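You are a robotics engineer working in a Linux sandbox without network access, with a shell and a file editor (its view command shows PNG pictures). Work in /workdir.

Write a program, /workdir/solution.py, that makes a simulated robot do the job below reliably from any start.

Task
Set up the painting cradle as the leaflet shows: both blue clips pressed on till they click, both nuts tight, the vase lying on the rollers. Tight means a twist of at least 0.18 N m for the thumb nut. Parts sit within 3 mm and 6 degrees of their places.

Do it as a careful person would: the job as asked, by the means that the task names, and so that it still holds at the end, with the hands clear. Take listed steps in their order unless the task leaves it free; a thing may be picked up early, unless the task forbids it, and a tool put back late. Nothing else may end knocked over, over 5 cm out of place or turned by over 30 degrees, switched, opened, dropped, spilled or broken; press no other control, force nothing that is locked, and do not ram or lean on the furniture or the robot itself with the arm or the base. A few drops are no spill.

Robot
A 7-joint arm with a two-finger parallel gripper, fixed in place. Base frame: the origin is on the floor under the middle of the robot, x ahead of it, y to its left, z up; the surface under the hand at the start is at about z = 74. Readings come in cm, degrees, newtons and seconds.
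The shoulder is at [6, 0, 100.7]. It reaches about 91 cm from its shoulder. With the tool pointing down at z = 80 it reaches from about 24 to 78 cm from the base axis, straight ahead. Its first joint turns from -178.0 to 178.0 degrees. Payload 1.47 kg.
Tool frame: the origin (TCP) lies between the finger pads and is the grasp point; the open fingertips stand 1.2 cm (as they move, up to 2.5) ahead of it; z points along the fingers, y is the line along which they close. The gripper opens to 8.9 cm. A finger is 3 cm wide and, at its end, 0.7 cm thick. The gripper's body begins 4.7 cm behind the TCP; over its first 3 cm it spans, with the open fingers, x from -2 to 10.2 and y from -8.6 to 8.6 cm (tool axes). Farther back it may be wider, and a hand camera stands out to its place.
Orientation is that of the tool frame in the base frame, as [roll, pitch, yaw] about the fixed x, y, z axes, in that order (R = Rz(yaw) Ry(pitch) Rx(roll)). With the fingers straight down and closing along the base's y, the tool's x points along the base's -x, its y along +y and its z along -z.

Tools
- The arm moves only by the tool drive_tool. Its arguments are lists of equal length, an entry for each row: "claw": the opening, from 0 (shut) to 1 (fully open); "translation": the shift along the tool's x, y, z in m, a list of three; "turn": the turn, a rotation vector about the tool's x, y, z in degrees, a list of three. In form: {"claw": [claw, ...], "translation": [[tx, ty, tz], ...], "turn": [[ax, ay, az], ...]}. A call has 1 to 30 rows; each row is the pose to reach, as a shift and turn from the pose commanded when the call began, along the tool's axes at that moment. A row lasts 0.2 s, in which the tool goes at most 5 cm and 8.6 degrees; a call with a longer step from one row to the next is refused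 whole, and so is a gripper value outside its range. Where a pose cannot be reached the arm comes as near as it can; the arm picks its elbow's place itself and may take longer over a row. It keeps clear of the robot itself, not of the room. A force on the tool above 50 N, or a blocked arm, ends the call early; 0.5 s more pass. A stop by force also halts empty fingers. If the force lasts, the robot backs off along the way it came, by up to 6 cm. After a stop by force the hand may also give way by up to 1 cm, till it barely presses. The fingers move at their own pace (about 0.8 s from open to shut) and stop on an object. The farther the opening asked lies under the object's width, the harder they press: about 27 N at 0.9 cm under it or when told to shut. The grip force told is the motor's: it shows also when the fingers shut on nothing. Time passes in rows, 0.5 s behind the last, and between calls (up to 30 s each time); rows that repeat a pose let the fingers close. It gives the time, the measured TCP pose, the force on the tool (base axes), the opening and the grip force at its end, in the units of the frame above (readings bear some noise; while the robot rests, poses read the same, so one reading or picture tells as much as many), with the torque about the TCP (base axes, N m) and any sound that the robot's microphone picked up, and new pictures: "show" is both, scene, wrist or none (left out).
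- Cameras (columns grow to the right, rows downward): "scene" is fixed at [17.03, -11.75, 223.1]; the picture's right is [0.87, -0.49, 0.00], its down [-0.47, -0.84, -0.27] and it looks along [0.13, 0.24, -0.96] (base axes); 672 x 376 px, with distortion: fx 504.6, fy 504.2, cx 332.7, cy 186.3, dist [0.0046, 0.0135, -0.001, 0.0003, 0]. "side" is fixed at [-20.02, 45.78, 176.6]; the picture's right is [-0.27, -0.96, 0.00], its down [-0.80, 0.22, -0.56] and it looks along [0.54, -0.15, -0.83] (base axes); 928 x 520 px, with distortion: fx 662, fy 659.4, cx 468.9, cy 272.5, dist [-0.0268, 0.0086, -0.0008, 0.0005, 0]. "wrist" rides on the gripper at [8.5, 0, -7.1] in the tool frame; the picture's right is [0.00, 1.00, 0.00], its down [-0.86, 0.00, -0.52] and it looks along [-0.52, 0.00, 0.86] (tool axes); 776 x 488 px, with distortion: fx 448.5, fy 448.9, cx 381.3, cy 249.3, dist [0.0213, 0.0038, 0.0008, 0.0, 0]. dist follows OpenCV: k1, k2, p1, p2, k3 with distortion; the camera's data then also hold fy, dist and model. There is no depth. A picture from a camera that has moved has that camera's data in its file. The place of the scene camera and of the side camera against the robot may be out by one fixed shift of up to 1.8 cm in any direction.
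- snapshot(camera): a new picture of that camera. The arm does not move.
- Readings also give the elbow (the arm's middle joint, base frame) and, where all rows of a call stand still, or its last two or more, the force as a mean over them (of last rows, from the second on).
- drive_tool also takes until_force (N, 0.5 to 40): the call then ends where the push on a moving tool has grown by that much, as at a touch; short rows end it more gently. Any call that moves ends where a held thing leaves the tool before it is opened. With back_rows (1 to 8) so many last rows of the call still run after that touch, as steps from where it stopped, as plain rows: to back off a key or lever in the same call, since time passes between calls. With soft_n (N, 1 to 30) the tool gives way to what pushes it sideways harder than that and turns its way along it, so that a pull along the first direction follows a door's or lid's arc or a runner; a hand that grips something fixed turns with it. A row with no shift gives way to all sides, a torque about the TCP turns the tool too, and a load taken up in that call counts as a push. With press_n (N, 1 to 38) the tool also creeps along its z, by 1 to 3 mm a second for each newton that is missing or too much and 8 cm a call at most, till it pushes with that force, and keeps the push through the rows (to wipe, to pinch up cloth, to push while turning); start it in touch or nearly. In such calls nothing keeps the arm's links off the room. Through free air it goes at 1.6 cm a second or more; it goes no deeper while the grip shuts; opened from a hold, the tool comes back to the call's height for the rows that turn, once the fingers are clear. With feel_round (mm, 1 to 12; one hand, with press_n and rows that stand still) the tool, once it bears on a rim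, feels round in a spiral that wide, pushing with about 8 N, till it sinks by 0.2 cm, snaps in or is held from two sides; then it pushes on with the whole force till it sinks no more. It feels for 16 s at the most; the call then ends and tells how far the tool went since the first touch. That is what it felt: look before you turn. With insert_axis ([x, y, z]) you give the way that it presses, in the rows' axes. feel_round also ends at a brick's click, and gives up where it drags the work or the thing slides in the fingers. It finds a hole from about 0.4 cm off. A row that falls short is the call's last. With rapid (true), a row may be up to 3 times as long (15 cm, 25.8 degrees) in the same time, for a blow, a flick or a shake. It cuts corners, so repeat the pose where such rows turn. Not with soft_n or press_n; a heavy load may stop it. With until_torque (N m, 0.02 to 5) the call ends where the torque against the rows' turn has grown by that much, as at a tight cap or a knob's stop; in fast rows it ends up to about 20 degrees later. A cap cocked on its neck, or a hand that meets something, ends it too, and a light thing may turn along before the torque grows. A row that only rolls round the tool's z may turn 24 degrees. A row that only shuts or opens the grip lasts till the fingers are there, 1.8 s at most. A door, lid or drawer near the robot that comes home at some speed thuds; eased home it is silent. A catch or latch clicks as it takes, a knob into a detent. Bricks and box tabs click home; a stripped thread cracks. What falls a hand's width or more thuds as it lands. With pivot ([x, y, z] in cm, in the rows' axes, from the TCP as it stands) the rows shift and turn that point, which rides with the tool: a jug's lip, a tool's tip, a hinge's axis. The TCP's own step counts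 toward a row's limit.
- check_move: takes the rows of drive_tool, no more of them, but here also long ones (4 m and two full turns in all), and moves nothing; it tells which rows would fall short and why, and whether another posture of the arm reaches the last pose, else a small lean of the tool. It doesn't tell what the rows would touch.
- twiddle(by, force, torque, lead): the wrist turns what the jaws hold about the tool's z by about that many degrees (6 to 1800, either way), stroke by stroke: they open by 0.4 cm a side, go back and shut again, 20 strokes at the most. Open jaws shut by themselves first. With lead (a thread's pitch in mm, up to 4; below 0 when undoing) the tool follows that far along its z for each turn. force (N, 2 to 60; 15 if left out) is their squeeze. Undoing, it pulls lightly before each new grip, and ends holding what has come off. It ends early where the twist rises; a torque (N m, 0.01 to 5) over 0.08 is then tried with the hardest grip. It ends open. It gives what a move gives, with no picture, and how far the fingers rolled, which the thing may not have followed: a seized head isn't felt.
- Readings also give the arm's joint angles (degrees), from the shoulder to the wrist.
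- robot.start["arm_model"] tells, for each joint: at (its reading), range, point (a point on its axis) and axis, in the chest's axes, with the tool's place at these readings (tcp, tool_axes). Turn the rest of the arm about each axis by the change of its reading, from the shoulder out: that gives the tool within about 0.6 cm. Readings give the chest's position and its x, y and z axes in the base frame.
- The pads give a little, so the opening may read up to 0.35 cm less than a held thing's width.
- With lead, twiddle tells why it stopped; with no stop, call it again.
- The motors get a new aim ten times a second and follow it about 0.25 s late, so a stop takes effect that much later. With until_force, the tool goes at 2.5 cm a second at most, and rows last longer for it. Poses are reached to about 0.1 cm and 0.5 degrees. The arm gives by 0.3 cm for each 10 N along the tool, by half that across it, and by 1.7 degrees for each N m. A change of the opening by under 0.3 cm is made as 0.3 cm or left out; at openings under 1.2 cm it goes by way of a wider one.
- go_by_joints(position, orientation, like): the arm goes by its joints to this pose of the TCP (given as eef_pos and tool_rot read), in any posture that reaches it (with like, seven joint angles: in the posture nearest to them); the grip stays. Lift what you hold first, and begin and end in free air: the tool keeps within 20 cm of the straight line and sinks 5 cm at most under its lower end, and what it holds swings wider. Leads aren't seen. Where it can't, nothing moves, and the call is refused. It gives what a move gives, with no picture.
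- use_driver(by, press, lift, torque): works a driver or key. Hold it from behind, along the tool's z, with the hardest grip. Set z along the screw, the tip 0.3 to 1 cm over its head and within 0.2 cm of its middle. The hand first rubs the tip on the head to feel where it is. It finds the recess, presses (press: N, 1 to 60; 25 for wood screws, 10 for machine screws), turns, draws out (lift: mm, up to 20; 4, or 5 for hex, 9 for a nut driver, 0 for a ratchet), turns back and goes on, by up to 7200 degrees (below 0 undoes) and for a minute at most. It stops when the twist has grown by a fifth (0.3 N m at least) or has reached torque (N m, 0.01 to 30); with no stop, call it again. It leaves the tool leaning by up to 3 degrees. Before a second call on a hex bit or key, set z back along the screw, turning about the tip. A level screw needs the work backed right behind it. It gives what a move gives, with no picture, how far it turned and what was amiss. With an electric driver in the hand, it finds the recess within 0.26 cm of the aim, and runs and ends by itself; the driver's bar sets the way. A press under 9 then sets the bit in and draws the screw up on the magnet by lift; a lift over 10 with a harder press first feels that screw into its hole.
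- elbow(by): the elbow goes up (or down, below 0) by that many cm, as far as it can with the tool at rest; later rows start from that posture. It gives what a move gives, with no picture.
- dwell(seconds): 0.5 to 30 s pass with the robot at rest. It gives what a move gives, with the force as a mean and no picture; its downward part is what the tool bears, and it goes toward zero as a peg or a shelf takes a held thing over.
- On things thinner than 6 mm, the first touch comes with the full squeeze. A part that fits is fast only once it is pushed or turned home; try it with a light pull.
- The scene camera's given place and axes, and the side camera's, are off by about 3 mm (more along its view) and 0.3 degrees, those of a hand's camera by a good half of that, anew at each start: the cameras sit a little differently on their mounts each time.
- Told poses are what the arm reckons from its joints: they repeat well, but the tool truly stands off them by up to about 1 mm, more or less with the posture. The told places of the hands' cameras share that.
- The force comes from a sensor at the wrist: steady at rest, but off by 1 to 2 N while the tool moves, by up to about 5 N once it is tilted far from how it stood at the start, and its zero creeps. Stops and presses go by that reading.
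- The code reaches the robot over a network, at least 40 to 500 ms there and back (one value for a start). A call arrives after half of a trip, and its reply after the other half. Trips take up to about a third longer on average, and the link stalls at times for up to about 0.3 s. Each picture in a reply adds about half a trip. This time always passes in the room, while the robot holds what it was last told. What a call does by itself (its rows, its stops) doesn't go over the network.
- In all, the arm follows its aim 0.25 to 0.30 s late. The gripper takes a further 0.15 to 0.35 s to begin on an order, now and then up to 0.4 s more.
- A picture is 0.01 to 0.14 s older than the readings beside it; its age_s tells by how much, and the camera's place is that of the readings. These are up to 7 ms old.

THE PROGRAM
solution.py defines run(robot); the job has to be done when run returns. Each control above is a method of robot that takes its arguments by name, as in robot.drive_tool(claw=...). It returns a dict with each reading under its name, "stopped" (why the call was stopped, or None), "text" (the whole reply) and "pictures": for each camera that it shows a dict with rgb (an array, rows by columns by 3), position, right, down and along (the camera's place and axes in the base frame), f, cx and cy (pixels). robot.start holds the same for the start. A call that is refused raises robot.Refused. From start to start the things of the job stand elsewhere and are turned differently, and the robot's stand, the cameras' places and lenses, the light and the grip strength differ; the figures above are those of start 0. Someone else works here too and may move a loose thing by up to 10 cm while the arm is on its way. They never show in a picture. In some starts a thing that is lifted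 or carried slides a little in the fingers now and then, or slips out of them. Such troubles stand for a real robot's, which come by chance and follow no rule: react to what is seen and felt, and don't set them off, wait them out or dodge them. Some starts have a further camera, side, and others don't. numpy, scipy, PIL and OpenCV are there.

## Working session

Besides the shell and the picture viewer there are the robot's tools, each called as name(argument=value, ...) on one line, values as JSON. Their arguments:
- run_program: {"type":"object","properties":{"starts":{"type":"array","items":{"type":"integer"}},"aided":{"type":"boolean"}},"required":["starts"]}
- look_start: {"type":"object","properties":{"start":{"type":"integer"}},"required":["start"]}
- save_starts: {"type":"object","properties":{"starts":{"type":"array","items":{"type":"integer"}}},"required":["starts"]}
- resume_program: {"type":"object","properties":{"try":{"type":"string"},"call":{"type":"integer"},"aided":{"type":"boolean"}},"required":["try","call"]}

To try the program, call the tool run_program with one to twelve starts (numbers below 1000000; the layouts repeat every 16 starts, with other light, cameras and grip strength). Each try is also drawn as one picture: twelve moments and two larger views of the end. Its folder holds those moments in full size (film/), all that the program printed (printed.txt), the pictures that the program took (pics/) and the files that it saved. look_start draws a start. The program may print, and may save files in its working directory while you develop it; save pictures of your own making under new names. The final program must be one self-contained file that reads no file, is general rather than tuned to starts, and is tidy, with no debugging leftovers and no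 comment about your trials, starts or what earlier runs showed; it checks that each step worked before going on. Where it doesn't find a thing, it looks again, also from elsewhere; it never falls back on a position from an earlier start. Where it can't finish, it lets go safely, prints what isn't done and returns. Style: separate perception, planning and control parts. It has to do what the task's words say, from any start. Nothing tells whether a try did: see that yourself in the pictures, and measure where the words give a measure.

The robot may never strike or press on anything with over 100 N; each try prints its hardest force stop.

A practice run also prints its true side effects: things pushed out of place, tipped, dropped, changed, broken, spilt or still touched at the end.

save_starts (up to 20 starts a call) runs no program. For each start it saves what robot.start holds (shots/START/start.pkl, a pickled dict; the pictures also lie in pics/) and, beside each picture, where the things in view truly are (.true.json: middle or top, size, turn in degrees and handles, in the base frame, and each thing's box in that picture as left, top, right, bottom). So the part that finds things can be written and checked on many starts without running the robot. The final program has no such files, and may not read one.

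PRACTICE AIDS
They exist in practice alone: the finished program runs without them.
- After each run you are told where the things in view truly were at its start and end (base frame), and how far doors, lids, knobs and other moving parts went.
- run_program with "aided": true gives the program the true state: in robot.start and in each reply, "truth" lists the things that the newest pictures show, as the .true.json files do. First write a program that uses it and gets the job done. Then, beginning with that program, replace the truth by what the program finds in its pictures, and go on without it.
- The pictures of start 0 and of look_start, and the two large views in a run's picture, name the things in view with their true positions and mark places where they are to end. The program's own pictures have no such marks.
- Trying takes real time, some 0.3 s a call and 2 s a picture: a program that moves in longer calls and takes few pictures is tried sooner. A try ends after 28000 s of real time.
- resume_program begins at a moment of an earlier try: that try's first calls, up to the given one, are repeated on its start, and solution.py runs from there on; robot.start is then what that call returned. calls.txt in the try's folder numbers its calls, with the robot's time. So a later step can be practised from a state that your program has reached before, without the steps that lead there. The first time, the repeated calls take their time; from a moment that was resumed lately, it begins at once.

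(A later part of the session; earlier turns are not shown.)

```bash
cd /workdir; cat src/30_view.py src/40_scene.py
```

```text
# ======================================================================
# Perception: pictures and model fits
# ======================================================================

# Per colour: its palest and its fullest tint, as log(R/G) and log(B/G) after white balance,
# the tolerance about them, and its range of brightness against the table's.
COLOURS = {
    "table": ((-0.13, 0.06), (-0.16, 0.10), 0.06, (0.35, 1.9)),
    "board": ((0.18, -0.24), (0.36, -0.56), 0.10, (0.15, 2.0)),
    "beech": ((0.14, -0.24), (0.27, -0.50), 0.09, (0.15, 2.0)),
    "walnut": ((0.18, -0.13), (0.45, -0.36), 0.09, (0.10, 0.9)),
    "red": ((0.55, -0.12), (1.30, -0.35), 0.22, (0.15, 2.0)),
    "blue": ((-0.30, 0.30), (-0.75, 0.65), 0.15, (0.15, 2.0)),
    "green": ((-0.35, -0.22), (-1.50, -0.90), 0.22, (0.00, 1.5)),
    "purple": ((0.10, 0.45), (0.50, 1.00), 0.22, (0.15, 1.5)),
    "black": ((-0.05, 0.03), (0.03, -0.04), 0.14, (0.00, 0.5)),
    "white": ((-0.03, 0.02), (0.06, -0.06), 0.06, (0.35, 3.0)),
    "steel": ((-0.02, 0.01), (0.05, -0.06), 0.07, (0.55, 3.0)),
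    "paper": ((-0.02, 0.01), (0.05, -0.07), 0.07, (0.65, 3.0)),
}
TABLE_TINT = np.array([-0.143, 0.08])


def tints(rgb):
    logs = np.log(rgb + 3)
    return logs[..., [0, 2]] - logs[..., 1:2]


def disc(radius):
    return cv2.getStructuringElement(cv2.MORPH_ELLIPSE, (2 * radius + 1, 2 * radius + 1))


@dataclass
class Light:
    """The camera's colour cast and how bright it shows the table."""
    cast: np.ndarray = field(default_factory=lambda: np.zeros(2))
    level: float = 110.0


class View:
    """A picture with its camera's pose and lens."""

    def __init__(self, picture, light, mount_error=np.zeros(6), blind=Solids()):
        self.rgb = cv2.GaussianBlur(picture["rgb"].astype(np.float32), (0, 0), 0.8)
        self.size = np.array(self.rgb.shape[1::-1])
        self.focus = np.array([picture["f"], picture.get("fy", picture["f"])], float)
        self.centre = np.array([picture["cx"], picture["cy"]], float)
        self.lens = np.array(picture.get("dist", np.zeros(5)), float)
        self.told = np.eye(4)
        axes = np.array([picture["right"], picture["down"], picture["along"]], float).T
        self.told[:3, :3] = Rotation.from_matrix(axes).as_matrix()
        self.told[:3, 3] = picture["position"]
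        self.pose = self.told @ nudge(mount_error)
        self.light, self.blind, self.maps = light, blind, {}

    def likeness(self, colour):
        """How well each pixel fits a colour, or one of several, from 0 to 1."""
        if colour == "any":
            return np.full(self.rgb.shape[:2], 0.8, np.float32)
        if " " in colour:
            return np.max([self.likeness(name) for name in colour.split()], axis=0)
        if colour not in self.maps:
            pale, full, tolerance, (dark, bright) = COLOURS[colour]
            smooth = cv2.GaussianBlur(self.rgb, (0, 0), 0.7)
            tint = (tints(smooth) - self.light.cast) * np.clip((250 - smooth.max(axis=2, keepdims=True)) / 15, 0, 1)
            tint, line = tint - pale, np.subtract(full, pale)
            off = norm(tint - np.clip(tint @ line / (line @ line), 0, 1)[..., None] * line, axis=2)
            level = smooth.mean(axis=2) / self.light.level
            lit = np.clip(0.5 + np.minimum(level - dark, bright - level) / 0.15, 0, 1)
            likeness = (np.clip(1.5 - off / tolerance, 0, 1) * lit).astype(np.float32)
            if colour == "purple":      # painted in strips, with flowers on them
                likeness = cv2.morphologyEx(likeness, cv2.MORPH_CLOSE, disc(8))
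            self.maps[colour] = likeness
        return self.maps[colour]

    @property
    def eye(self):
        return self.pose[:3, 3]

    def pixels(self, points):
        """Pixels of points that are given in the camera's frame."""
        x, y = np.moveaxis(points[..., :2] / np.maximum(points[..., 2:], 0.5), -1, 0)
        k1, k2, p1, p2, k3 = self.lens
        r2 = np.minimum(x * x + y * y, 2.0)
        gain = 1 + r2 * (k1 + r2 * (k2 + r2 * k3))
        bent = [x * gain + 2 * p1 * x * y + p2 * (r2 + 2 * x * x), y * gain + p1 * (r2 + 2 * y * y) + 2 * p2 * x * y]
        return np.stack(bent, axis=-1) * self.focus + self.centre

    def project(self, points):
        return self.pixels(apply(inv(self.pose), points))

    def rays(self, pixels):
        matrix = np.array([[self.focus[0], 0, self.centre[0]], [0, self.focus[1], self.centre[1]], [0, 0, 1]])
        flat = cv2.undistortPoints(np.asarray(pixels, float).reshape(-1, 1, 2), matrix, self.lens)[:, 0]
        return np.c_[flat, np.ones(len(flat))] @ self.pose[:3, :3].T

    def on_level(self, pixels, z):
        """Where the rays through these pixels meet a height."""
        rays = self.rays(pixels)
        return self.eye + rays * ((z - self.eye[2]) / np.minimum(rays[:, 2], -1e-3))[:, None]

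    def frames(self, pixels, margin=4):
        return np.all((pixels >= margin) & (pixels < self.size - margin), axis=-1)

    def sees(self, points, blockers=Solids(), margin=4):
        return self.frames(self.project(points), margin) & ~(self.blind + blockers).hide(self.eye, points)

    def open_area(self, blockers):
        """A picture that is 0 where the fingers or the blockers show, else 1."""
        if blockers not in self.maps:
            grid = np.stack(np.meshgrid(*(np.arange(3, size, 6) for size in self.size)), axis=-1)
            hidden = (self.blind + blockers).hide(self.eye, self.eye + 200 * self.rays(grid))
            area = cv2.erode((~hidden).reshape(grid.shape[:2]).astype(np.float32), np.ones((3, 3)))
            self.maps[blockers] = cv2.resize(area, tuple(self.size.tolist()))
        return self.maps[blockers]


def sample(image, pixels):
    """Interpolated values of an image at a two-dimensional array of pixels."""
    return cv2.remap(image, pixels.astype(np.float32), None, cv2.INTER_LINEAR, borderMode=cv2.BORDER_REPLICATE)


def visible_edges(kind, pose, view, blockers, spacing):
    """Points on the edges that the view shows, in the part's frame.

    Returns the points, their directions with the part on the left, and which of them
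    should have another colour on the right.
    """
    edges, eye = kind.edges if abs(pose[2, 2]) > 0.9 else kind.tipped_edges, apply(inv(pose), view.eye)
    along = unit(edges.end - edges.start)
    left, right = dot(edges.left, eye - edges.start) > 0, dot(edges.right, eye - edges.start) > 0
    rim = (left != right) & (dot(np.cross(edges.left, edges.right), along) > 0)
    shown = np.flatnonzero(rim | (left & right & (edges.style != OUTLINE)))
    ends = [np.clip(view.project(apply(pose, p[shown])), -400, 1200) for p in (edges.start, edges.end)]
    marks = np.r_[0, np.cumsum(norm(ends[1] - ends[0], axis=1))]
    spots = np.arange(spacing / 2, marks[-1], spacing)
    which = np.searchsorted(marks, spots) - 1
    share = ((spots - marks[which]) / np.diff(marks)[which])[:, None]
    which = shown[which]
    points = edges.start[which] * (1 - share) + edges.end[which] * share
    keep = view.sees(apply(pose, points), blockers)
    if len(kind.bodies) > 1:
        keep &= ~kind.solids.grown(-0.07).hide(eye, points)
    directions = along[which] * np.where(left[which], 1, -1)[:, None]
    return points[keep], directions[keep], (rim | (edges.style == BORDER))[which][keep]


def outward_normals(view, to_camera, points, directions):
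    """Pixels of edge points, and the unit vectors across the edges, away from the part."""
    pixels = view.pixels(apply(to_camera, points))
    tangent = unit(view.pixels(apply(to_camera, points + 0.01 * directions)) - pixels)
    return pixels, tangent[..., ::-1] * [-1, 1]


@dataclass
class Matches:
    """Model points and the picture's edges that they belong to."""
    view: View
    points: np.ndarray
    pixels: np.ndarray
    normals: np.ndarray
    weights: np.ndarray

    def misses(self, to_camera):
        return dot(self.view.pixels(apply(to_camera, self.points)) - self.pixels, self.normals)


def match_edges(kind, pose, view, blockers, reach, spacing=4.0):
    """Looks across each visible model edge, up to reach pixels, for the part's edge."""
    points, directions, outer = visible_edges(kind, pose, view, blockers, spacing)
    if not len(points):
        return Matches(view, points, np.zeros((0, 2)), np.zeros((0, 2)), np.zeros(0))
    pixels, normals = outward_normals(view, inv(view.pose) @ pose, points, directions)
    offsets = np.arange(-reach - 3, reach + 3.01, 0.5)
    line = pixels[:, None] + offsets[:, None] * normals[:, None]
    aside = 1.5 * normals[:, None, ::-1] * [-1, 1]
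    colours = sum(sample(view.rgb, line + k * aside) for k in (-1, 0, 1)) / 3
    likeness = sample(view.likeness(kind.colour), line)
    slope = norm(colours[:, 4:] - colours[:, :-4], axis=2)
    before, here, after = slope[:, 3:-5], slope[:, 4:-4], slope[:, 5:-3]
    inside, outside, offsets = likeness[:, :-12], likeness[:, 12:], offsets[6:-6]
    strength = here / (here + 5 + 0.05 * colours[:, 6:-6].mean(axis=2))
    merit = strength * (here >= np.maximum(before, after))
    merit *= np.where(outer[:, None], inside * (1 - 0.6 * outside), 0.6 * np.maximum(inside, outside))
    merit *= view.frames(line[:, 6:-6], 2)
    best = np.arange(len(points)), np.argmax(merit * np.exp(-0.5 * (offsets / reach) ** 2), axis=1)
    bend = np.minimum(before[best] - 2 * here[best] + after[best], -1e-6)
    found = offsets[best[1]] + np.clip(0.25 * (before[best] - after[best]) / bend, -0.25, 0.25)
    return Matches(view, points, pixels + found[:, None] * normals, normals, merit[best])


def robust_solve(misses, weights, start, spread, tolerance):
    """Least squares that discounts outliers and keeps each unknown near zero by its spread."""
    x, spread = np.array(start, float), np.asarray(spread, float)
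    now = misses(x)
    slopes = np.stack([(misses(x + 1e-3 * e) - now) / 1e-3 for e in np.eye(len(x))], axis=1) * spread
    step = np.zeros(len(x))
    for scale in (3, 2, 1.4, 1, 1):
        trust = weights / (1 + ((now + slopes @ step) / (scale * tolerance)) ** 2) ** 2 / tolerance ** 2
        normal = slopes.T @ (slopes * trust[:, None]) + np.eye(len(x))
        step = -np.linalg.solve(normal, slopes.T @ (trust * now) + x / spread)
    return x + step * spread


# How far a fit may shift and turn a part, along and about the room's axes.
ON_LEVEL = (3.0, 3.0, 1e-4, 1e-4, 1e-4, 20.0)
UNTURNED = (3.0, 3.0, 1e-4, 1e-4, 1e-4, 1e-4)
ANY_HEIGHT = (3.0, 3.0, 3.0, 1e-4, 1e-4, 20.0)
FREE = (2.0, 2.0, 2.0, 10.0, 10.0, 10.0)


def fit_pose(part, views, blockers, spread, reaches):
    """Fits a part's edges to pictures, looking for them within ever fewer pixels."""
    axes, x = frame(*part.middle), np.zeros(6)
    local = inv(axes) @ part.pose
    for reach in reaches:
        found = [match_edges(part.kind, axes @ nudge(x) @ local, view, blockers, reach) for view in views]
        weights = np.concatenate([m.weights for m in found])
        if len(weights) < 6:
            return Part(part.kind, part.pose, 0.0)

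        def misses(change):
            return np.concatenate([m.misses(inv(m.view.pose) @ axes @ nudge(change) @ local) for m in found])

        x = robust_solve(misses, weights, x, spread, max(0.8, reach / 3))
    score = np.mean(np.minimum(weights / 0.25, 1) * (np.abs(misses(x)) < 1.5))
    return Part(part.kind, axes @ nudge(x) @ local, score, len(weights))


# ======================================================================
# Perception: finding things
# ======================================================================

TABLE_HEIGHT = 74.0
CELL = 0.3
LEAST_SCORE, GOOD_SCORE = 0.35, 0.55


def measure_light(picture):
    """White balance and exposure from a picture that shows a good share of the blue table."""
    rgb = cv2.GaussianBlur(picture["rgb"].astype(np.float32), (0, 0), 3)[::4, ::4].reshape(-1, 3)
    rgb = rgb[rgb.mean(axis=1) > 40]
    tint = tints(rgb)
    blueness = tint[:, 1] - tint[:, 0]
    table = np.abs(blueness - np.percentile(blueness, 88)) < 0.06
    return Light(np.median(tint[table], axis=0) - TABLE_TINT, float(np.median(rgb[table].mean(axis=1))))


def find_table(views, z):
    """The rectangle round what the views show of the table's top."""
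    points = []
    for view in views:
        mask = cv2.morphologyEx((view.likeness("table") > 0.7).astype(np.uint8), cv2.MORPH_OPEN, np.ones((9, 9)))
        points.append(view.on_level(4 * np.argwhere(mask[::4, ::4])[:, ::-1], z)[:, :2])
    cells = np.vstack(points) - SHOULDER[:2] + 150
    cells = cells[((cells >= 0) & (cells < 300)).all(axis=1)].astype(int)
    plan = np.zeros((300, 300), np.uint8)
    plan[cells[:, 1], cells[:, 0]] = 1
    count, labels = cv2.connectedComponents(cv2.dilate(plan, np.ones((5, 5))))
    if count < 2:
        raise Trouble("the table is not in view")
    cells = np.argwhere(plan * (labels == np.bincount(labels[plan > 0]).argmax()))[:, ::-1]
    middle, size, angle = cv2.minAreaRect(cells.astype(np.float32))
    middle = np.array(middle) + 0.5 - 150
    yaw = angle + 90 * (size[1] > size[0])
    if np.sin(np.radians(heading(middle) - yaw)) < 0:
        yaw += 180
    return Table(frame(*(middle + SHOULDER[:2]), z, yaw), np.sort(size)[::-1] / 2)


def colour_map(colour, height, views, table, blockers, bulge=0.0):
    """A plan of the table: how well the views agree on a colour at this height above each cell.

    With a bulge, the colour is looked for that far in front of the cell.
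    """
    xs, ys = (np.arange(-half - 3, half + 3, CELL) for half in table.half)
    cells = apply(table.pose, np.stack([*np.meshgrid(xs, ys), np.full((len(ys), len(xs)), height)], axis=-1))
    total, weight = np.zeros((2, len(ys), len(xs)), np.float32)
    for view in views:
        pixels = view.project(cells + bulge * unit((view.eye - cells) * [1, 1, 0]))
        trust = sample(view.open_area(blockers), pixels) * view.frames(pixels) / norm(cells - view.eye, axis=2) ** 3
        total += trust * sample(view.likeness(colour), pixels)
        weight += trust
    return cells, total / (weight + 1e-12)


def stencil(outline, yaw):
    """A filter that answers with 1 to a patch of this outline on bare ground."""
    size = 2 * int(norm(outline[:, :2], axis=1).max() / CELL) + 13
    corners = apply(frame(yaw=yaw), outline)[:, :2] / CELL + size // 2
    inside = np.zeros((size, size), np.uint8)
    cv2.fillConvexPoly(inside, cv2.convexHull(np.round(corners * 16).astype(np.int32)), 1, shift=4)
    inside = cv2.erode(inside, cv2.getStructuringElement(cv2.MORPH_CROSS, (3, 3)))
    ring = cv2.dilate(inside, np.ones((9, 9))) - cv2.dilate(inside, np.ones((3, 3)))
    return (inside / inside.sum() - ring / ring.sum()).astype(np.float32)


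def candidates(kind, stance, views, world):
    """Likely poses of a part that rests in this stance, by its colour and outline, the best first."""
    table, outline = world.table, apply(stance, kind.patch)
    screen = world.of(LEAFLET)[0].solids if world.of(LEAFLET) else NOTHING
    cells, plan = colour_map(kind.colour, outline[:, 2].mean(), views, table, screen, VASE_RADIUS * (kind is VASE))
    upright_round = kind.axis == 2 and stance[2, 2] ** 2 > 0.9
    yaws = [0] if upright_round else range(-24, 25, 3) if kind is LEAFLET else range(-90, 90, 6)
    answers = np.array([cv2.filter2D(plan.astype(np.float32), -1, stencil(outline, yaw),
                                     borderType=cv2.BORDER_CONSTANT) for yaw in yaws])
    apart = 0.9 * np.ptp(outline[:, :2], axis=0).min() + 0.6
    merit = answers.max(axis=0) * table.holds(cells, 8.0 if kind is LEAFLET else 0.5)
    while merit.max() > 0.1:
        cell = np.unravel_index(merit.argmax(), merit.shape)
        yaw = heading(table.pose[:3, 0]) + yaws[answers[:, cell[0], cell[1]].argmax()]
        yield Part(kind, frame(*cells[cell][:2], table.z, yaw) @ stance, merit[cell])
        merit[norm(cells - cells[cell], axis=2) < apart] = 0


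def best_views(part, views, blockers, most=5):
    """The views that show a part best."""
    points = apply(part.pose, part.kind.edges.start[::3])
    merits = np.array([view.sees(points, blockers).mean() ** 2 / norm(view.eye - part.middle) for view in views])
    if part.kind is VASE:       # its paint shows only from the side
        merits *= [1 - dot(unit(view.eye - part.middle), part.pose[:3, 2]) ** 8 for view in views]
    return [views[i] for i in np.argsort(-merits)[:most] if merits[i] > 0]


def refit(part, views, blockers, slack=1.0, spread=ON_LEVEL):
    """A part's pose as the views show it, when it is within slack of where it was taken to be."""
    views = best_views(part, views, blockers)
    if not views:
        return Part(part.kind, part.pose, 0.0)
    widest = np.clip(slack * views[0].focus[0] / norm(views[0].eye - part.middle), 5, 30)
    if part.kind.axis == 2 and abs(part.pose[2, 2]) > 0.99:
        spread = (*spread[:5], 1e-4)
    fit = fit_pose(part, views, blockers, spread, np.round(np.geomspace(widest, 2, 6)))
    if part.kind is VASE and abs(fit.pose[2, 2]) < 0.7:     # the paint's border is ragged; the glass's is true
        return replace(fit, pose=fit_pose(Part(GLASS, fit.pose), views, blockers, spread, (6, 4, 3, 2, 2)).pose)
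    return fit


def fit_in_place(meant, views, blockers):
    """How a part really sits that is meant to sit so: just shifted, unless a free fit is clearly better."""
    level = refit(meant, views, blockers, 0.7, UNTURNED)
    free = refit(meant, views, blockers, 0.7, FREE)
    return free if free.score > level.score + 0.1 else level


def overlaps(part, others):
    """Whether the part's middle lies over the ground that another one stands on."""
    for other in others:
        outline = cv2.convexHull(other.corners[:, :2].astype(np.float32))
        if cv2.pointPolygonTest(outline, part.middle[:2].tolist(), True) > -0.6:
            return True
    return False


def guesses(kind, count, views, world):
    """Poses that are worth a fit when looking for parts of a kind."""
    if kind is CHEEK:
        return [Part(CHEEK, tray.pose @ frame(yaw=yaw) @ frame(0, y, SLOT_FLOOR))
                for tray in world.of(CHEEK_TRAY) for yaw in (0, 90) for y in (-3, 3)]
    others = [part for part in world.parts() if (kind, part.kind) != (ROLLER, ROLLER_TRAY)]
    stance = frame(z=ROLLER_RADIUS * (kind is ROLLER))
    free = (part for part in candidates(kind, stance, views, world) if not overlaps(part, others))
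    found = list(itertools.islice(free, count + 3))
    if kind is BASE:
        return [Part(BASE, part.pose @ frame(x, yaw=yaw), part.score)
                for part in found[:2] for x in (0, -2, 2) for yaw in (0, 180)]
    return [Part(kind, shifted(part.pose, z=SLOT_FLOOR * overlaps(part, world.of(ROLLER_TRAY))), part.score)
            for part in found]


def find(kind, count, views, world):
    """Up to count parts of a kind that the views show and the world does not hold yet."""
    blockers, fits = world.screens(), []
    for guess in guesses(kind, count, views, world):
        part = refit(guess, views, blockers, 2.0 if kind in (LEAFLET, VASE) else 1.0)
        fits.append((part.score * guess.score ** 0.3, part))
    found = []
    for _, part in sorted(fits, key=lambda fit: -fit[0]):
        if part.score > LEAST_SCORE and not overlaps(part, found + world.of(kind)):
            found.append(part)
    return found[:count]


def take_stock(world, views, kinds=None):
    """Adds the missing things, or those of some kinds, that the views show as they are laid out."""
    for kind, count in Counter(world.missing()).items():
        if kinds is None or kind in kinds:
            world.things += find(kind, count, views, world)


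def review(world, views):
    """Follows the things that the views show shifted a little, and notes those that are gone."""
    for thing in [thing for thing in world.things if thing.kind is not LEAFLET]:
        blockers = world.screens(without=[thing])
        points = apply(thing.pose, thing.kind.edges.start)
        if sum(view.sees(points, blockers).mean() > 0.7 for view in views) > 1:
            seen = refit(thing, views, blockers, 0.7)
            if seen.score > 0.7 * thing.score:
                world.things[world.things.index(thing)] = seen
            else:
                world.lose(thing)


def calibrate(base, views, blockers):
    """The camera's error on its mount and the base's pose, from views taken all round the base."""
    x = np.zeros(12)
    spread = [0.2] * 3 + [0.25] * 3 + [1, 1, 0.5, 1e-4, 1e-4, 2]
    for reach in (8, 5, 3, 2, 2):
        for view in views:
            view.pose = view.told @ nudge(x[:6])
        found = [match_edges(BASE, base.pose @ nudge(x[6:]), view, blockers, reach) for view in views]

        def misses(y):
            return np.concatenate([m.misses(inv(m.view.told @ nudge(y[:6])) @ base.pose @ nudge(y[6:])) for m in found])

        weights = np.concatenate([m.weights for m in found]) * 0.1
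        x = robust_solve(misses, weights, x, spread, max(0.8, reach / 3))
    return x[:6], Part(BASE, base.pose @ nudge(x[6:]))
```

```bash
cd /workdir; cat src/45_fallen.py; sed -n 1,250p src/50_planning.py
```

```text
# ======================================================================
# Perception: a part that lies in any pose
# ======================================================================

VOXEL, FACINGS, HIGHEST_FOOT = 0.4, 16, 9.2
FALLEN_RADIUS = 10.5


def certainty(part):
    """By how much a fit's score passes what a false one reaches. Steel shows weakly, and shadows pass for black."""
    return part.score - {PILLAR: 0.42, NUT: 0.64}.get(part.kind, GOOD_SCORE)


def orientations(kind):
    """Turns that cover the ways a part can lie, finely enough for its size."""
    half = np.ptp(kind.tipped_edges.start, axis=0) / 2
    lever = norm(half)

    def steps(radius, last):
        return np.arange(0, last + 1, 90 / np.ceil(max(1.7 * radius, 3)))

    if kind.axis is not None:
        tilts = [(pitch, 0) for pitch in steps(lever, 90 if kind in (ROLLER, PILLAR) else 180)]
    elif kind is REST:
        tilts = itertools.product(steps(0.7 * lever, 35), (0, 30, -30, 60, -60, 90))
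    else:
        tilts = [(pitch, roll) for pitch in steps(0.85 * lever, 90)
                 for roll in steps(norm(half[1:]) * np.cos(np.radians(pitch)), 359 * (pitch < 89))]
    return [frame(yaw=yaw, pitch=pitch, roll=roll) for pitch, roll in tilts for yaw in steps(1.15 * lever, 359)]


def edge_evidence(view, colour):
    """For each way that an edge may face: how well each pixel suits the outline of a thing of this colour."""
    smooth = cv2.GaussianBlur(view.rgb, (0, 0), 1.0)
    dx, dy = cv2.Sobel(smooth, -1, 1, 0, scale=0.3), cv2.Sobel(smooth, -1, 0, 1, scale=0.3)
    grid = np.stack(np.meshgrid(*map(np.arange, view.size)), axis=-1)
    for angle in np.arange(FACINGS) * 2 * np.pi / FACINGS:
        x, y = np.cos(angle), np.sin(angle)
        slope = excess(norm(dx * x + dy * y, axis=2) - 1.2 * norm(dy * x - dx * y, axis=2), 0)
        inside, outside = (sample(view.likeness(colour), grid + side * np.array([x, y])) for side in (-3, 3))
        merit = slope / (slope + 5 + 0.05 * smooth.mean(axis=2)) * inside * (1 - 0.6 * outside)
        merit = cv2.GaussianBlur(np.minimum(merit / 0.25, 1).astype(np.float32), (0, 0), 1.2)
        yield sum(cv2.dilate(merit, disc(radius)) for radius in (3, 6, 9)) / 3


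def outline_votes(kind, views, world, centre, radius):
    """For each way that a part may be turned, the place near a centre where the views suit it best."""
    edges = kind.tipped_edges
    lengths = norm(edges.end - edges.start, axis=1)
    marks = np.interp(np.arange(0.2, lengths.sum(), 0.45), np.r_[0, np.cumsum(lengths)], np.arange(len(lengths) + 1))
    which, share = marks.astype(int), marks[:, None] % 1
    points = edges.start[which] * (1 - share) + edges.end[which] * share - kind.middle
    along, left, right = unit(edges.end - edges.start)[which], edges.left[which], edges.right[which]
    convex = dot(np.cross(left, right), along) > 0
    skin = (kind.skin - kind.middle)[np.linspace(0, len(kind.skin) - 1, 30).astype(int)]

    size = norm(kind.corners - kind.middle, axis=1).max() + VOXEL
    across = np.arange(-radius - size, radius + size, VOXEL)
    heights = np.arange(-VOXEL, HIGHEST_FOOT + 2 * size + VOXEL, VOXEL)
    voxels = np.stack(np.meshgrid(heights, across, across, indexing="ij")[::-1], axis=-1).reshape(-1, len(across), 3)
    voxels += [*centre[:2], world.table.z]
    strides = len(across) ** np.arange(3)
    taken = (world.screens().near(centre, radius + size + 8).distance(voxels).ravel() < -0.3) * np.int16(250)
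    votes = []
    for view in views:
        pixels = view.project(voxels)
        shown = view.frames(pixels) & (sample(view.open_area(NOTHING), pixels) > 0.5)
        votes.append([np.where(shown, 100 * sample(evidence, pixels), 30).astype(np.uint8).ravel()
                      for evidence in edge_evidence(view, kind.colour)])

    voxels, count = voxels.reshape(-1, 3), int(HIGHEST_FOOT / VOXEL) * strides[2]
    outside = (norm(voxels[:count, :2] - centre[:2], axis=1) > radius) * np.int16(20000)
    for turn in orientations(kind):
        first = int(round(1 - apply(turn, kind.corners - kind.middle)[:, 2].min() / VOXEL)) * strides[2]
        total, offsets = -outside, first + np.round(apply(turn, points) / VOXEL).astype(int) @ strides
        for view, facings in zip(views, votes):
            to_camera = view.pose[:3, :3].T @ turn[:3, :3]
            eye = (view.eye - centre) @ turn[:3, :3] - points
            rim = np.flatnonzero(convex & ((dot(left, eye) > 0) != (dot(right, eye) > 0)))
            rim = rim[np.linspace(0, len(rim) - 1, 20).astype(int)]
            normals = np.cross(along[rim], eye[rim]) * np.sign(dot(left, eye))[rim, None] @ to_camera.T
            for offset, facing in zip(offsets[rim], np.round(heading(normals.T) * FACINGS / 360).astype(int)):
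                votes_here = facings[facing % FACINGS][max(offset, 0):][:count]
                total[:len(votes_here)] += votes_here
        for offset in first + np.round(apply(turn, skin) / VOXEL).astype(int) @ strides:
            taken_here = taken[max(offset, 0):][:count]
            total[:len(taken_here)] -= taken_here
        best = total.argmax()
        yield Part(kind, frame(*voxels[first + best]) @ turn @ frame(*-kind.middle), total[best] / (2000 * len(views)))


def levelled(part, views, blockers):
    """The part set exactly into the stance that it nearly has, if it has one."""
    for stance in part.kind.stances:
        if part.tilt_from(stance) < 4:
            ups = equivalents(part.kind, stance)[:, 2, :3] @ part.pose[:3, :3].T
            turn = np.degrees(np.cross(ups[ups[:, 2].argmax()], UP))
            pose = frame(*part.middle) @ nudge([0, 0, 0, *turn]) @ shifted(part.pose, *-part.middle)
            level = refit(Part(part.kind, pose), views, blockers, 0.3, ANY_HEIGHT)
            return level if level.score > part.score - 0.06 else part
    return part


def hollow_shows(part, views, z, radius, rim):
    """How much darker than its rim the middle of a round part's end is; 0 if no view faces that end."""
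    out, shares = part.pose[:3, 2] * np.sign(z - part.kind.middle[2]), []
    rings = apply(part.pose, np.array([circle(radius, z), circle(rim, z)]))
    for view in views:
        if unit(view.eye - rings[0, 0]) @ out > 0.35 and view.sees(rings[1]).all():
            inner, outer = np.median(sample(view.rgb.mean(axis=2), view.project(rings)), axis=1)
            shares.append(1 - (inner + 1) / (outer + 1))
    return np.median(shares) - 0.2 if shares else 0.0


def right_way_round(part, views, blockers):
    """The part or its mirror image, where their outlines are alike: a hollow or the vase's neck tells."""
    mirrors = {VASE: (4.55, lambda vase: refit(Part(GLASS, vase.pose), views, blockers, 0.2, [0.03] * 6).score),
               NUT: (1.5, lambda nut: hollow_shows(nut, views, 0.0, 0.12, 0.8)),
               CUP: (4.8, lambda cup: hollow_shows(cup, views, 4.8, 1.1, 1.71))}
    if part.kind not in mirrors:
        return part
    length, evidence = mirrors[part.kind]
    mirrored = refit(Part(part.kind, part.pose @ frame(z=length, roll=180)), views, blockers, 0.3, FREE)
    return max(part, mirrored, key=evidence)


def find_fallen(kind, views, world, centre, last=None):
    """A part of this kind that lies near a centre, in whatever pose or still as it was last; or None."""
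    votes = sorted(outline_votes(kind, views, world, centre, FALLEN_RADIUS), key=lambda part: -part.score)
    tries = [next(part for part in votes if part.pose[2, 2] > 0.999)]
    for part in votes[:300]:
        if len(tries) < 14 and all(part.miss(other) > 0.8 or part.pose[2, :3] @ other.pose[2, :3] < 0 for other in tries):
            tries.append(part)
    blockers, ground = world.screens(), world.changed(gone=world.of(LEAFLET)).obstacles()
    fits = [refit(refit(part, views, blockers, 0.7, FREE), views, blockers, 0.3, FREE) for part in tries]
    stood = [Part(kind, frame(*part.middle, heading(part.pose[:3, 0])) @ frame(*-kind.middle))
             for part in sorted(fits, key=lambda part: -part.score)[:2]]
    fits += [refit(part, views, blockers, 0.7, ANY_HEIGHT) for part in tries[:1] + stood]
    fits = [right_way_round(part, views, blockers) for part in fits if certainty(part) > -0.05]
    if last and (same := refit(last, views, blockers, 0.5)).score > 0.8 * last.score:
        fits.append(replace(same, confirmed=True))

    def rests(part):
        skin = apply(part.pose, kind.skin)
        return ground.distance(skin).min() < 0.5 and (blockers + world.table.solids).distance(skin).min() > -0.55

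    good = [part for part in fits if (part.confirmed or certainty(part) > 0) and rests(part)]
    if not good:
        return None
    best = max(good, key=lambda part: part.score + 0.15 * np.log(part.shown) + 0.1 * part.confirmed
               + 0.05 * (part.pose[2, 2] > 0.99))
    return best if best.confirmed else levelled(best, views, blockers)


def colour_spots(kind, views, world):
    """Spots on the table where the views show a kind's colour; first those that nothing known explains."""
    cells, plan = colour_map(kind.colour, 1.5, views, world.table, world.solids(world.parts(world.of(LEAFLET))))
    known = world.solids() + BOARD.at(world.base.pose)
    twins = sum((part.solids for part in world.parts() if part.kind is kind), NOTHING)
    merit = cv2.GaussianBlur(plan * np.where(known.distance(cells) < 1, 0.4, 1), (0, 0), 0.9 / CELL)
    merit *= world.table.holds(cells, 1.5) & (twins.distance(cells) > 2)
    while merit.max() > 0.08:
        spot = cells[np.unravel_index(merit.argmax(), merit.shape)]
        merit[norm(cells - spot, axis=2) < 10] = 0
        yield spot


# ======================================================================
# Planning: reach, grasps, routes
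# ======================================================================

def excess(value, limit):
    return np.maximum(value - limit, 0.0)


def posture(poses):
    """How the arm takes tool poses with its elbow up.

    Returns the strain, which is infinite out of reach, the places of wrist and elbow, and
    whether the wrist is bent back, or so nearly straight that it may be.
    """
    x, z = poses[..., :3, 0], poses[..., :3, 2]
    neck = poses[..., :3, 3] - WRIST_BACK * z - SHOULDER
    offset = ahead = unit(np.cross(z, np.cross(UP, neck)))
    side = np.cross(z, ahead)
    for _ in range(3):
        wrist = neck - WRIST_ASIDE * offset
        reach, out = norm(wrist, axis=-1), unit(wrist * [1, 1, 0])
        bend = np.arccos(np.clip((FOREARM ** 2 + reach ** 2 - UPPER_ARM ** 2) / (2 * FOREARM * reach), -1, 1))
        slope = (np.arcsin(wrist[..., 2] / reach) - bend)[..., None]
        fifth = out * np.cos(slope - FOREARM_KINK) + UP * np.sin(slope - FOREARM_KINK)
        along, across = dot(fifth, ahead), dot(fifth, side)
        swing = np.arctan(across * along / (along ** 2 + 0.05))[..., None]
        offset = ahead * np.cos(swing) + side * np.sin(swing)
    roll = np.degrees(np.arccos(np.clip(dot(x, offset), -1, 1)))
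    twist = np.abs(across) / np.sqrt(along ** 2 + 0.03)
    strain = 0.25 * excess(reach, 60) + 0.15 * excess(24, reach) + 0.002 * roll + 0.02 * excess(roll, 120) + twist ** 2
    within = (reach < 63.8) & (reach > 16) & (roll < 155) & (twist < 1.4)
    elbow = wrist - FOREARM * (out * np.cos(slope) + UP * np.sin(slope))
    return np.where(within, strain, np.inf), wrist + SHOULDER, elbow + SHOULDER, along < 0.15


def hand_room(poses, opening, solids):
    """The least room that fingers and hand have at each pose, beyond what they need."""
    balls = hand_balls(opening)
    need = balls[:, 3] + np.where(balls[:, 3] < 0.7, 0.08, 0.6)
    return (solids.distance(apply(poses, balls[:, :3])) - need).min(axis=-1)


def arm_strain(poses, world):
    """The strain of each pose; infinite also where the forearm would meet something."""
    strain, wrist, elbow, _ = posture(poses)
    links = np.stack([wrist + share * (elbow - wrist) for share in (0, 0.2, 0.4, 0.6)], axis=-2)
    solids = sum((thing.solids for thing in world.of(LEAFLET)), world.table.solids)
    if links[..., 2].min(initial=np.inf) < world.table.z + 23:
        solids += world.solids(without=world.of(LEAFLET)).grown(3.5)
    return np.where(solids.distance(links).min(axis=-1) > 6.5, strain, np.inf)


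def lean(pose):
    """How far the tool leans from straight down."""
    return np.degrees(np.arccos(np.clip(-pose[..., 2, 2], -1, 1)))


TILTS = (0, 5, 10, 15, 20, 25, 30, 35, 40, 45, 50, 55)
DIPS = (2.2, 1.35, 1.15, 0.7, 0.45, 0.3)    # how far the fingers' lowest corner goes under the held point
BACK_OFF, CLEAR_LIFT, HOVER = 7.0, 3.0, 2.6
TRAVEL_HEIGHT, CARRY_STEP = 14.0, 1.6


def grasps(part, hold):
    """Poses of the tool in the part's frame, with what each costs, the cheapest first."""
    poses = equivalents(part.kind, part.pose) if part.kind.axis is not None else part.pose[None]
    pose = poses[np.argmin(np.abs(poses[:, 2, hold.across]) - 0.1 * poses[:, 2] @ [*hold.point, 1])]
    line = pose[:3, hold.across]
    if abs(line[2]) > 0.72:
        return np.zeros((0, 4, 4)), np.zeros(0)
    spot = frame(*apply(pose, hold.point), heading(line) - 90, roll=np.degrees(np.arcsin(line[2])))
    spot, found = inv(pose) @ spot @ HAND_DOWN, {}
    for tilt, sign, flip, dip in itertools.product(TILTS, (1, -1), (0, 180), DIPS):
        sin, cos = np.sin(np.radians(tilt)), np.cos(np.radians(tilt))
        corner = 0.0 if dip > 1.2 else min(tilt / 25, 1.0)      # how much the pad's corner has to do
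        bite = 1.5 if dip > 1.5 else (dip - 1.5 * (1 - corner) * sin) / (cos + corner * sin)
        if bite > 0.28 and (dip != 1.35 or tilt > 30):
            tool = spot @ frame(pitch=sign * tilt) @ frame(sign * corner * (1.5 - bite), yaw=flip)
            blind = dot(tool[:3, 0], np.subtract(hold.point, part.kind.middle) * [1, 1, 0]) < -1
            cost = hold.cost + 0.012 * tilt + 0.7 * (1.5 - bite) + 0.3 * blind
            found[sign * tilt, flip, dip] = cost, tool @ frame(z=bite - fingertip(hold.width))
    costs, tools = map(np.array, zip(*sorted(found.values(), key=lambda grasp: grasp[0])))
    palm = hand_balls(hold.width)[hand_balls(hold.width)[:, 3] > 1.0]
    free = (part.kind.solids.distance(apply(tools, palm[:, :3])) > palm[:, 3] + 0.2).all(axis=1)
    return tools[free], costs[free]


def end_costs(poses, most_lean, width, extras, rise, world):
    """What it costs to take or leave a part at each tool pose, and the best opening for it."""
    costs, chosen = np.where(lean(poses) <= most_lean, 0.0, np.inf), np.zeros(poses.shape[:-2])
    for way in (poses, poses @ frame(z=-BACK_OFF), shifted(poses, z=rise)):
        left = np.isfinite(costs)
        costs[left] = np.maximum(costs[left], arm_strain(way[left], world))
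    for failed in world.failed:
        alike = dot(poses[..., :3, :3], failed[:3, :3]).min(axis=-1) > np.cos(np.radians(20))
        costs += 1.0 * (alike & (norm(poses[..., :3, 3] - failed[:3, 3], axis=-1) < 2))
    left = np.isfinite(costs)
    if left.any():
        solids = world.obstacles().near(poses[left][0, :3, 3], 38)
        lifted = np.full(costs.shape, -1.0)
        lifted[left] = hand_room(poses[left], width, solids)
        left = lifted > 0
        costs[~left], poses = np.inf, poses[left]
    if left.any():
        lifted = np.min([hand_room(shifted(poses, z=z), width, solids) for z in (rise / 2, rise)], axis=0)
        openings, crowding = np.minimum(width + np.array(extras), FULL_OPENING), []
        for rank, opening in enumerate(openings):
            ways = [poses @ frame(z=fingertip(width) - fingertip(opening) - z) for z in (0, 2.5, 5, BACK_OFF)]
            room = np.min([lifted] + [hand_room(way, opening, solids) for way in ways], axis=0)
            crowding.append(np.where(room > 0, 0.3 * rank + 0.5 * excess(1.0, room), np.inf))
        costs[left] += np.min(crowding, axis=0)
        chosen[left] = openings[np.argmin(crowding, axis=0)]
    return costs, chosen


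@dataclass
class Transfer:
    """How to bring a part from where it lies to a goal."""
    cost: float
    part: Part
    source: np.ndarray      # the part's pose, among its equivalents
    goal: np.ndarray
    grasp: np.ndarray       # the tool in the part's frame
    width: float
    opening: float
    release: float
    lift: float             # how far it has to go straight up to be free
    step: Step = None       # None where the part is only moved about on the table
    towed: list = ()        # the things that slide along with it; it is not lifted then


def lift_needed(part, world):
    """How far a part has to go straight up: a little, or right off the stud that it hangs on."""
    tips = apply(world.base.pose, [(x, STUD_Y, STUD_TOP) for x in (-STUD_X, STUD_X)])
    if any(part.solids.hide(tip + 5 * UP, (tip - STUD_TOP * UP)[None])[0] for tip in tips):
        return max(CLEAR_LIFT, tips[0, 2] + HOVER - part.corners[:, 2].min())
    return CLEAR_LIFT


def plan_transfer(part, goal, world, step=None):
    """The best grasp that suits both the part's place and its goal, or None. Goals may be several at one spot."""
    sources, goals = equivalents(part.kind, part.pose), equivalents(part.kind, goal)
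    rise, most_lean = (step.travel + HOVER, step.most_lean) if step else (CLEAR_LIFT, 75.0)
    world, lift, best = world.changed(gone=[part]), lift_needed(part, world), None
    most_cost = np.inf
    for hold in part.kind.holds:
        if step and hold.across != 1:
            continue
        all_tools, all_costs = grasps(part, hold)
        for first in range(0, len(all_tools), 16):
            if all_costs[first] > most_cost:
                break
            tools, costs = all_tools[first:first + 16, None], all_costs[first:first + 16]
            starts, ends = sources @ tools, goals @ tools
            take, opening = end_costs(starts, 75.0, hold.width, (2.6, 1.4, 0.8), lift, world)
            take += 3 * np.abs(starts[..., 2, 1])
            usable = (costs + take.min(axis=1) < most_cost)[:, None]
            leave, release = end_costs(ends, np.where(usable, most_lean, -1), hold.width, (1.4, 0.6), rise, world)
            facing = dot(ends[..., :3, 0], unit((ends[..., :3, 3] - world.base.middle) * [1, 1, 0]))
            leave += 3 * np.abs(ends[..., 2, 1]) + (0.012 * lean(ends) + 0.2 * (1 - facing)) * bool(step)
            costs = costs + take.min(axis=1) + leave.min(axis=1)
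            if costs.min() < most_cost:
                g, most_cost = costs.argmin(), costs.min()
                i, j = take[g].argmin(), leave[g].argmin()
                best = Transfer(most_cost, part, sources[i], goals[j], tools[g, 0], hold.width,
                                opening[g, i], release[g, j], lift, step)
    return best


def placings(kind, stance, spot):
    """A part's poses in a stance on a spot of the table, turned this way and that."""
    turns = (0, 45, -45, 90, 180, 135, -135, -90)[:8 if stance is not AS_LAID_OUT else 1 if kind.axis == 2 else 4]
    return np.array([kind.resting(stance, spot, heading(spot - SHOULDER) + turn) for turn in turns])


def free_spots(world, part, stance, count=3):
    """Bare spots of the table in easy reach that have room for a part in a stance, the best first."""
    xs, ys = (np.arange(-half, half, 2.0) for half in world.table.half)
    spots, kind = apply(world.table.pose, box(xs, ys, [0.0])), part.kind
    radius = norm(spots[:, :2] - SHOULDER[:2], axis=1)
    size = np.abs(apply(stance, kind.corners - kind.middle)[:, :2]).max()
    room = world.solids().distance(spots + 0.5 * UP) - size
    tall = sum((thing.solids for thing in world.of(LEAFLET) + world.of(VASE)), NOTHING).distance(spots + 9 * UP)
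    costs = 0.5 * norm(spots - part.middle, axis=1) + 8 * excess(6, room) + 4 * excess(14, tall) + 3 * excess(radius, 62)
    costs[~world.table.holds(spots, size + 5) | (radius < 32) | (room < 1.5)] = np.inf
    for _ in range(count):
        if np.isfinite(costs.min()):
            spot = spots[costs.argmin()]
            costs[norm(spots - spot, axis=1) < 8] = np.inf
            yield spot


def plan_setting_down(transfer, pose, world):
    """Turns a transfer whose part is held at this pose into one to a bare spot."""
    part = Part(transfer.part.kind, pose)
    for stance in part.kind.stances:
        for spot in free_spots(world, part, stance, 6):
            goals = equivalents(part.kind, placings(part.kind, stance, spot))
            ends = goals @ transfer.grasp
            costs, releases = end_costs(ends, 75.0, transfer.width, (1.4, 0.6), CLEAR_LIFT, world)
            best = np.argmin(costs + 3 * np.abs(ends[:, 2, 1]))
            if np.isfinite(costs[best]):
                return replace(transfer, goal=goals[best], release=releases[best], step=None, towed=())
    raise Trouble(f"no bare spot for the {part.kind.name}")


def plan_regrasp(part, step, world):
    """Brings a part to a spot from where it can go to its place, or at least into a handier stance.

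    A small part that has to be turned over may be let go a little above the table, for the fingers' sake.
    """
    if not plan_transfer(part, part.pose, world):
        return None
    kind = part.kind
    falls = (0, 0.6, 1.3) if kind in (NUT, CLIP) else (0,)

    def leads_on(place, spot, rank):
        new = Part(kind, place)
        after = world.changed([part], [new])
        if rank == 0:
            return plan_transfer(new, world.base.pose @ step.place, after, step)
        return plan_transfer(new, shifted(placings(kind, kind.stances[rank - 1], spot), z=falls[-1]), after)

    for rank, stance in enumerate(kind.stances):
        for spot in free_spots(world, part, stance):
            places = np.array([place for place in placings(kind, stance, spot) if leads_on(place, spot, rank)])
            for fall in falls if len(places) else ():
                if transfer := plan_transfer(part, shifted(places, z=fall), world):
                    return transfer
    return None


def plan_removal(part, world, keep_off=()):
    """Takes a part that is in the way to a bare spot, well away from some poses."""
    for stance in part.kind.stances:
        for spot in free_spots(world, part, stance, 5):
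            if all(gap(frame(*spot), pose) > 15 for pose in keep_off):
                if transfer := plan_transfer(part, placings(part.kind, stance, spot), world):
                    return transfer
    return None


def plan_tow(cheek, step, world):
    """Slides the cheeks' holder a little, by one cheek, to where the hand gets at them all."""
    group = [thing for thing in world.of(CHEEK_TRAY) + world.of(CHEEK) if gap(thing.pose, cheek.pose) < 7]
    if len(group) < 3 or any(thing.tilt_from(AS_LAID_OUT) > 5 for thing in group):
        return None
    others = world.changed(gone=group).solids()
    for length, angle in itertools.product((2.5, 4.0), range(0, 360, 30)):
        shift = frame(yaw=angle)[:3, 0] * length
```

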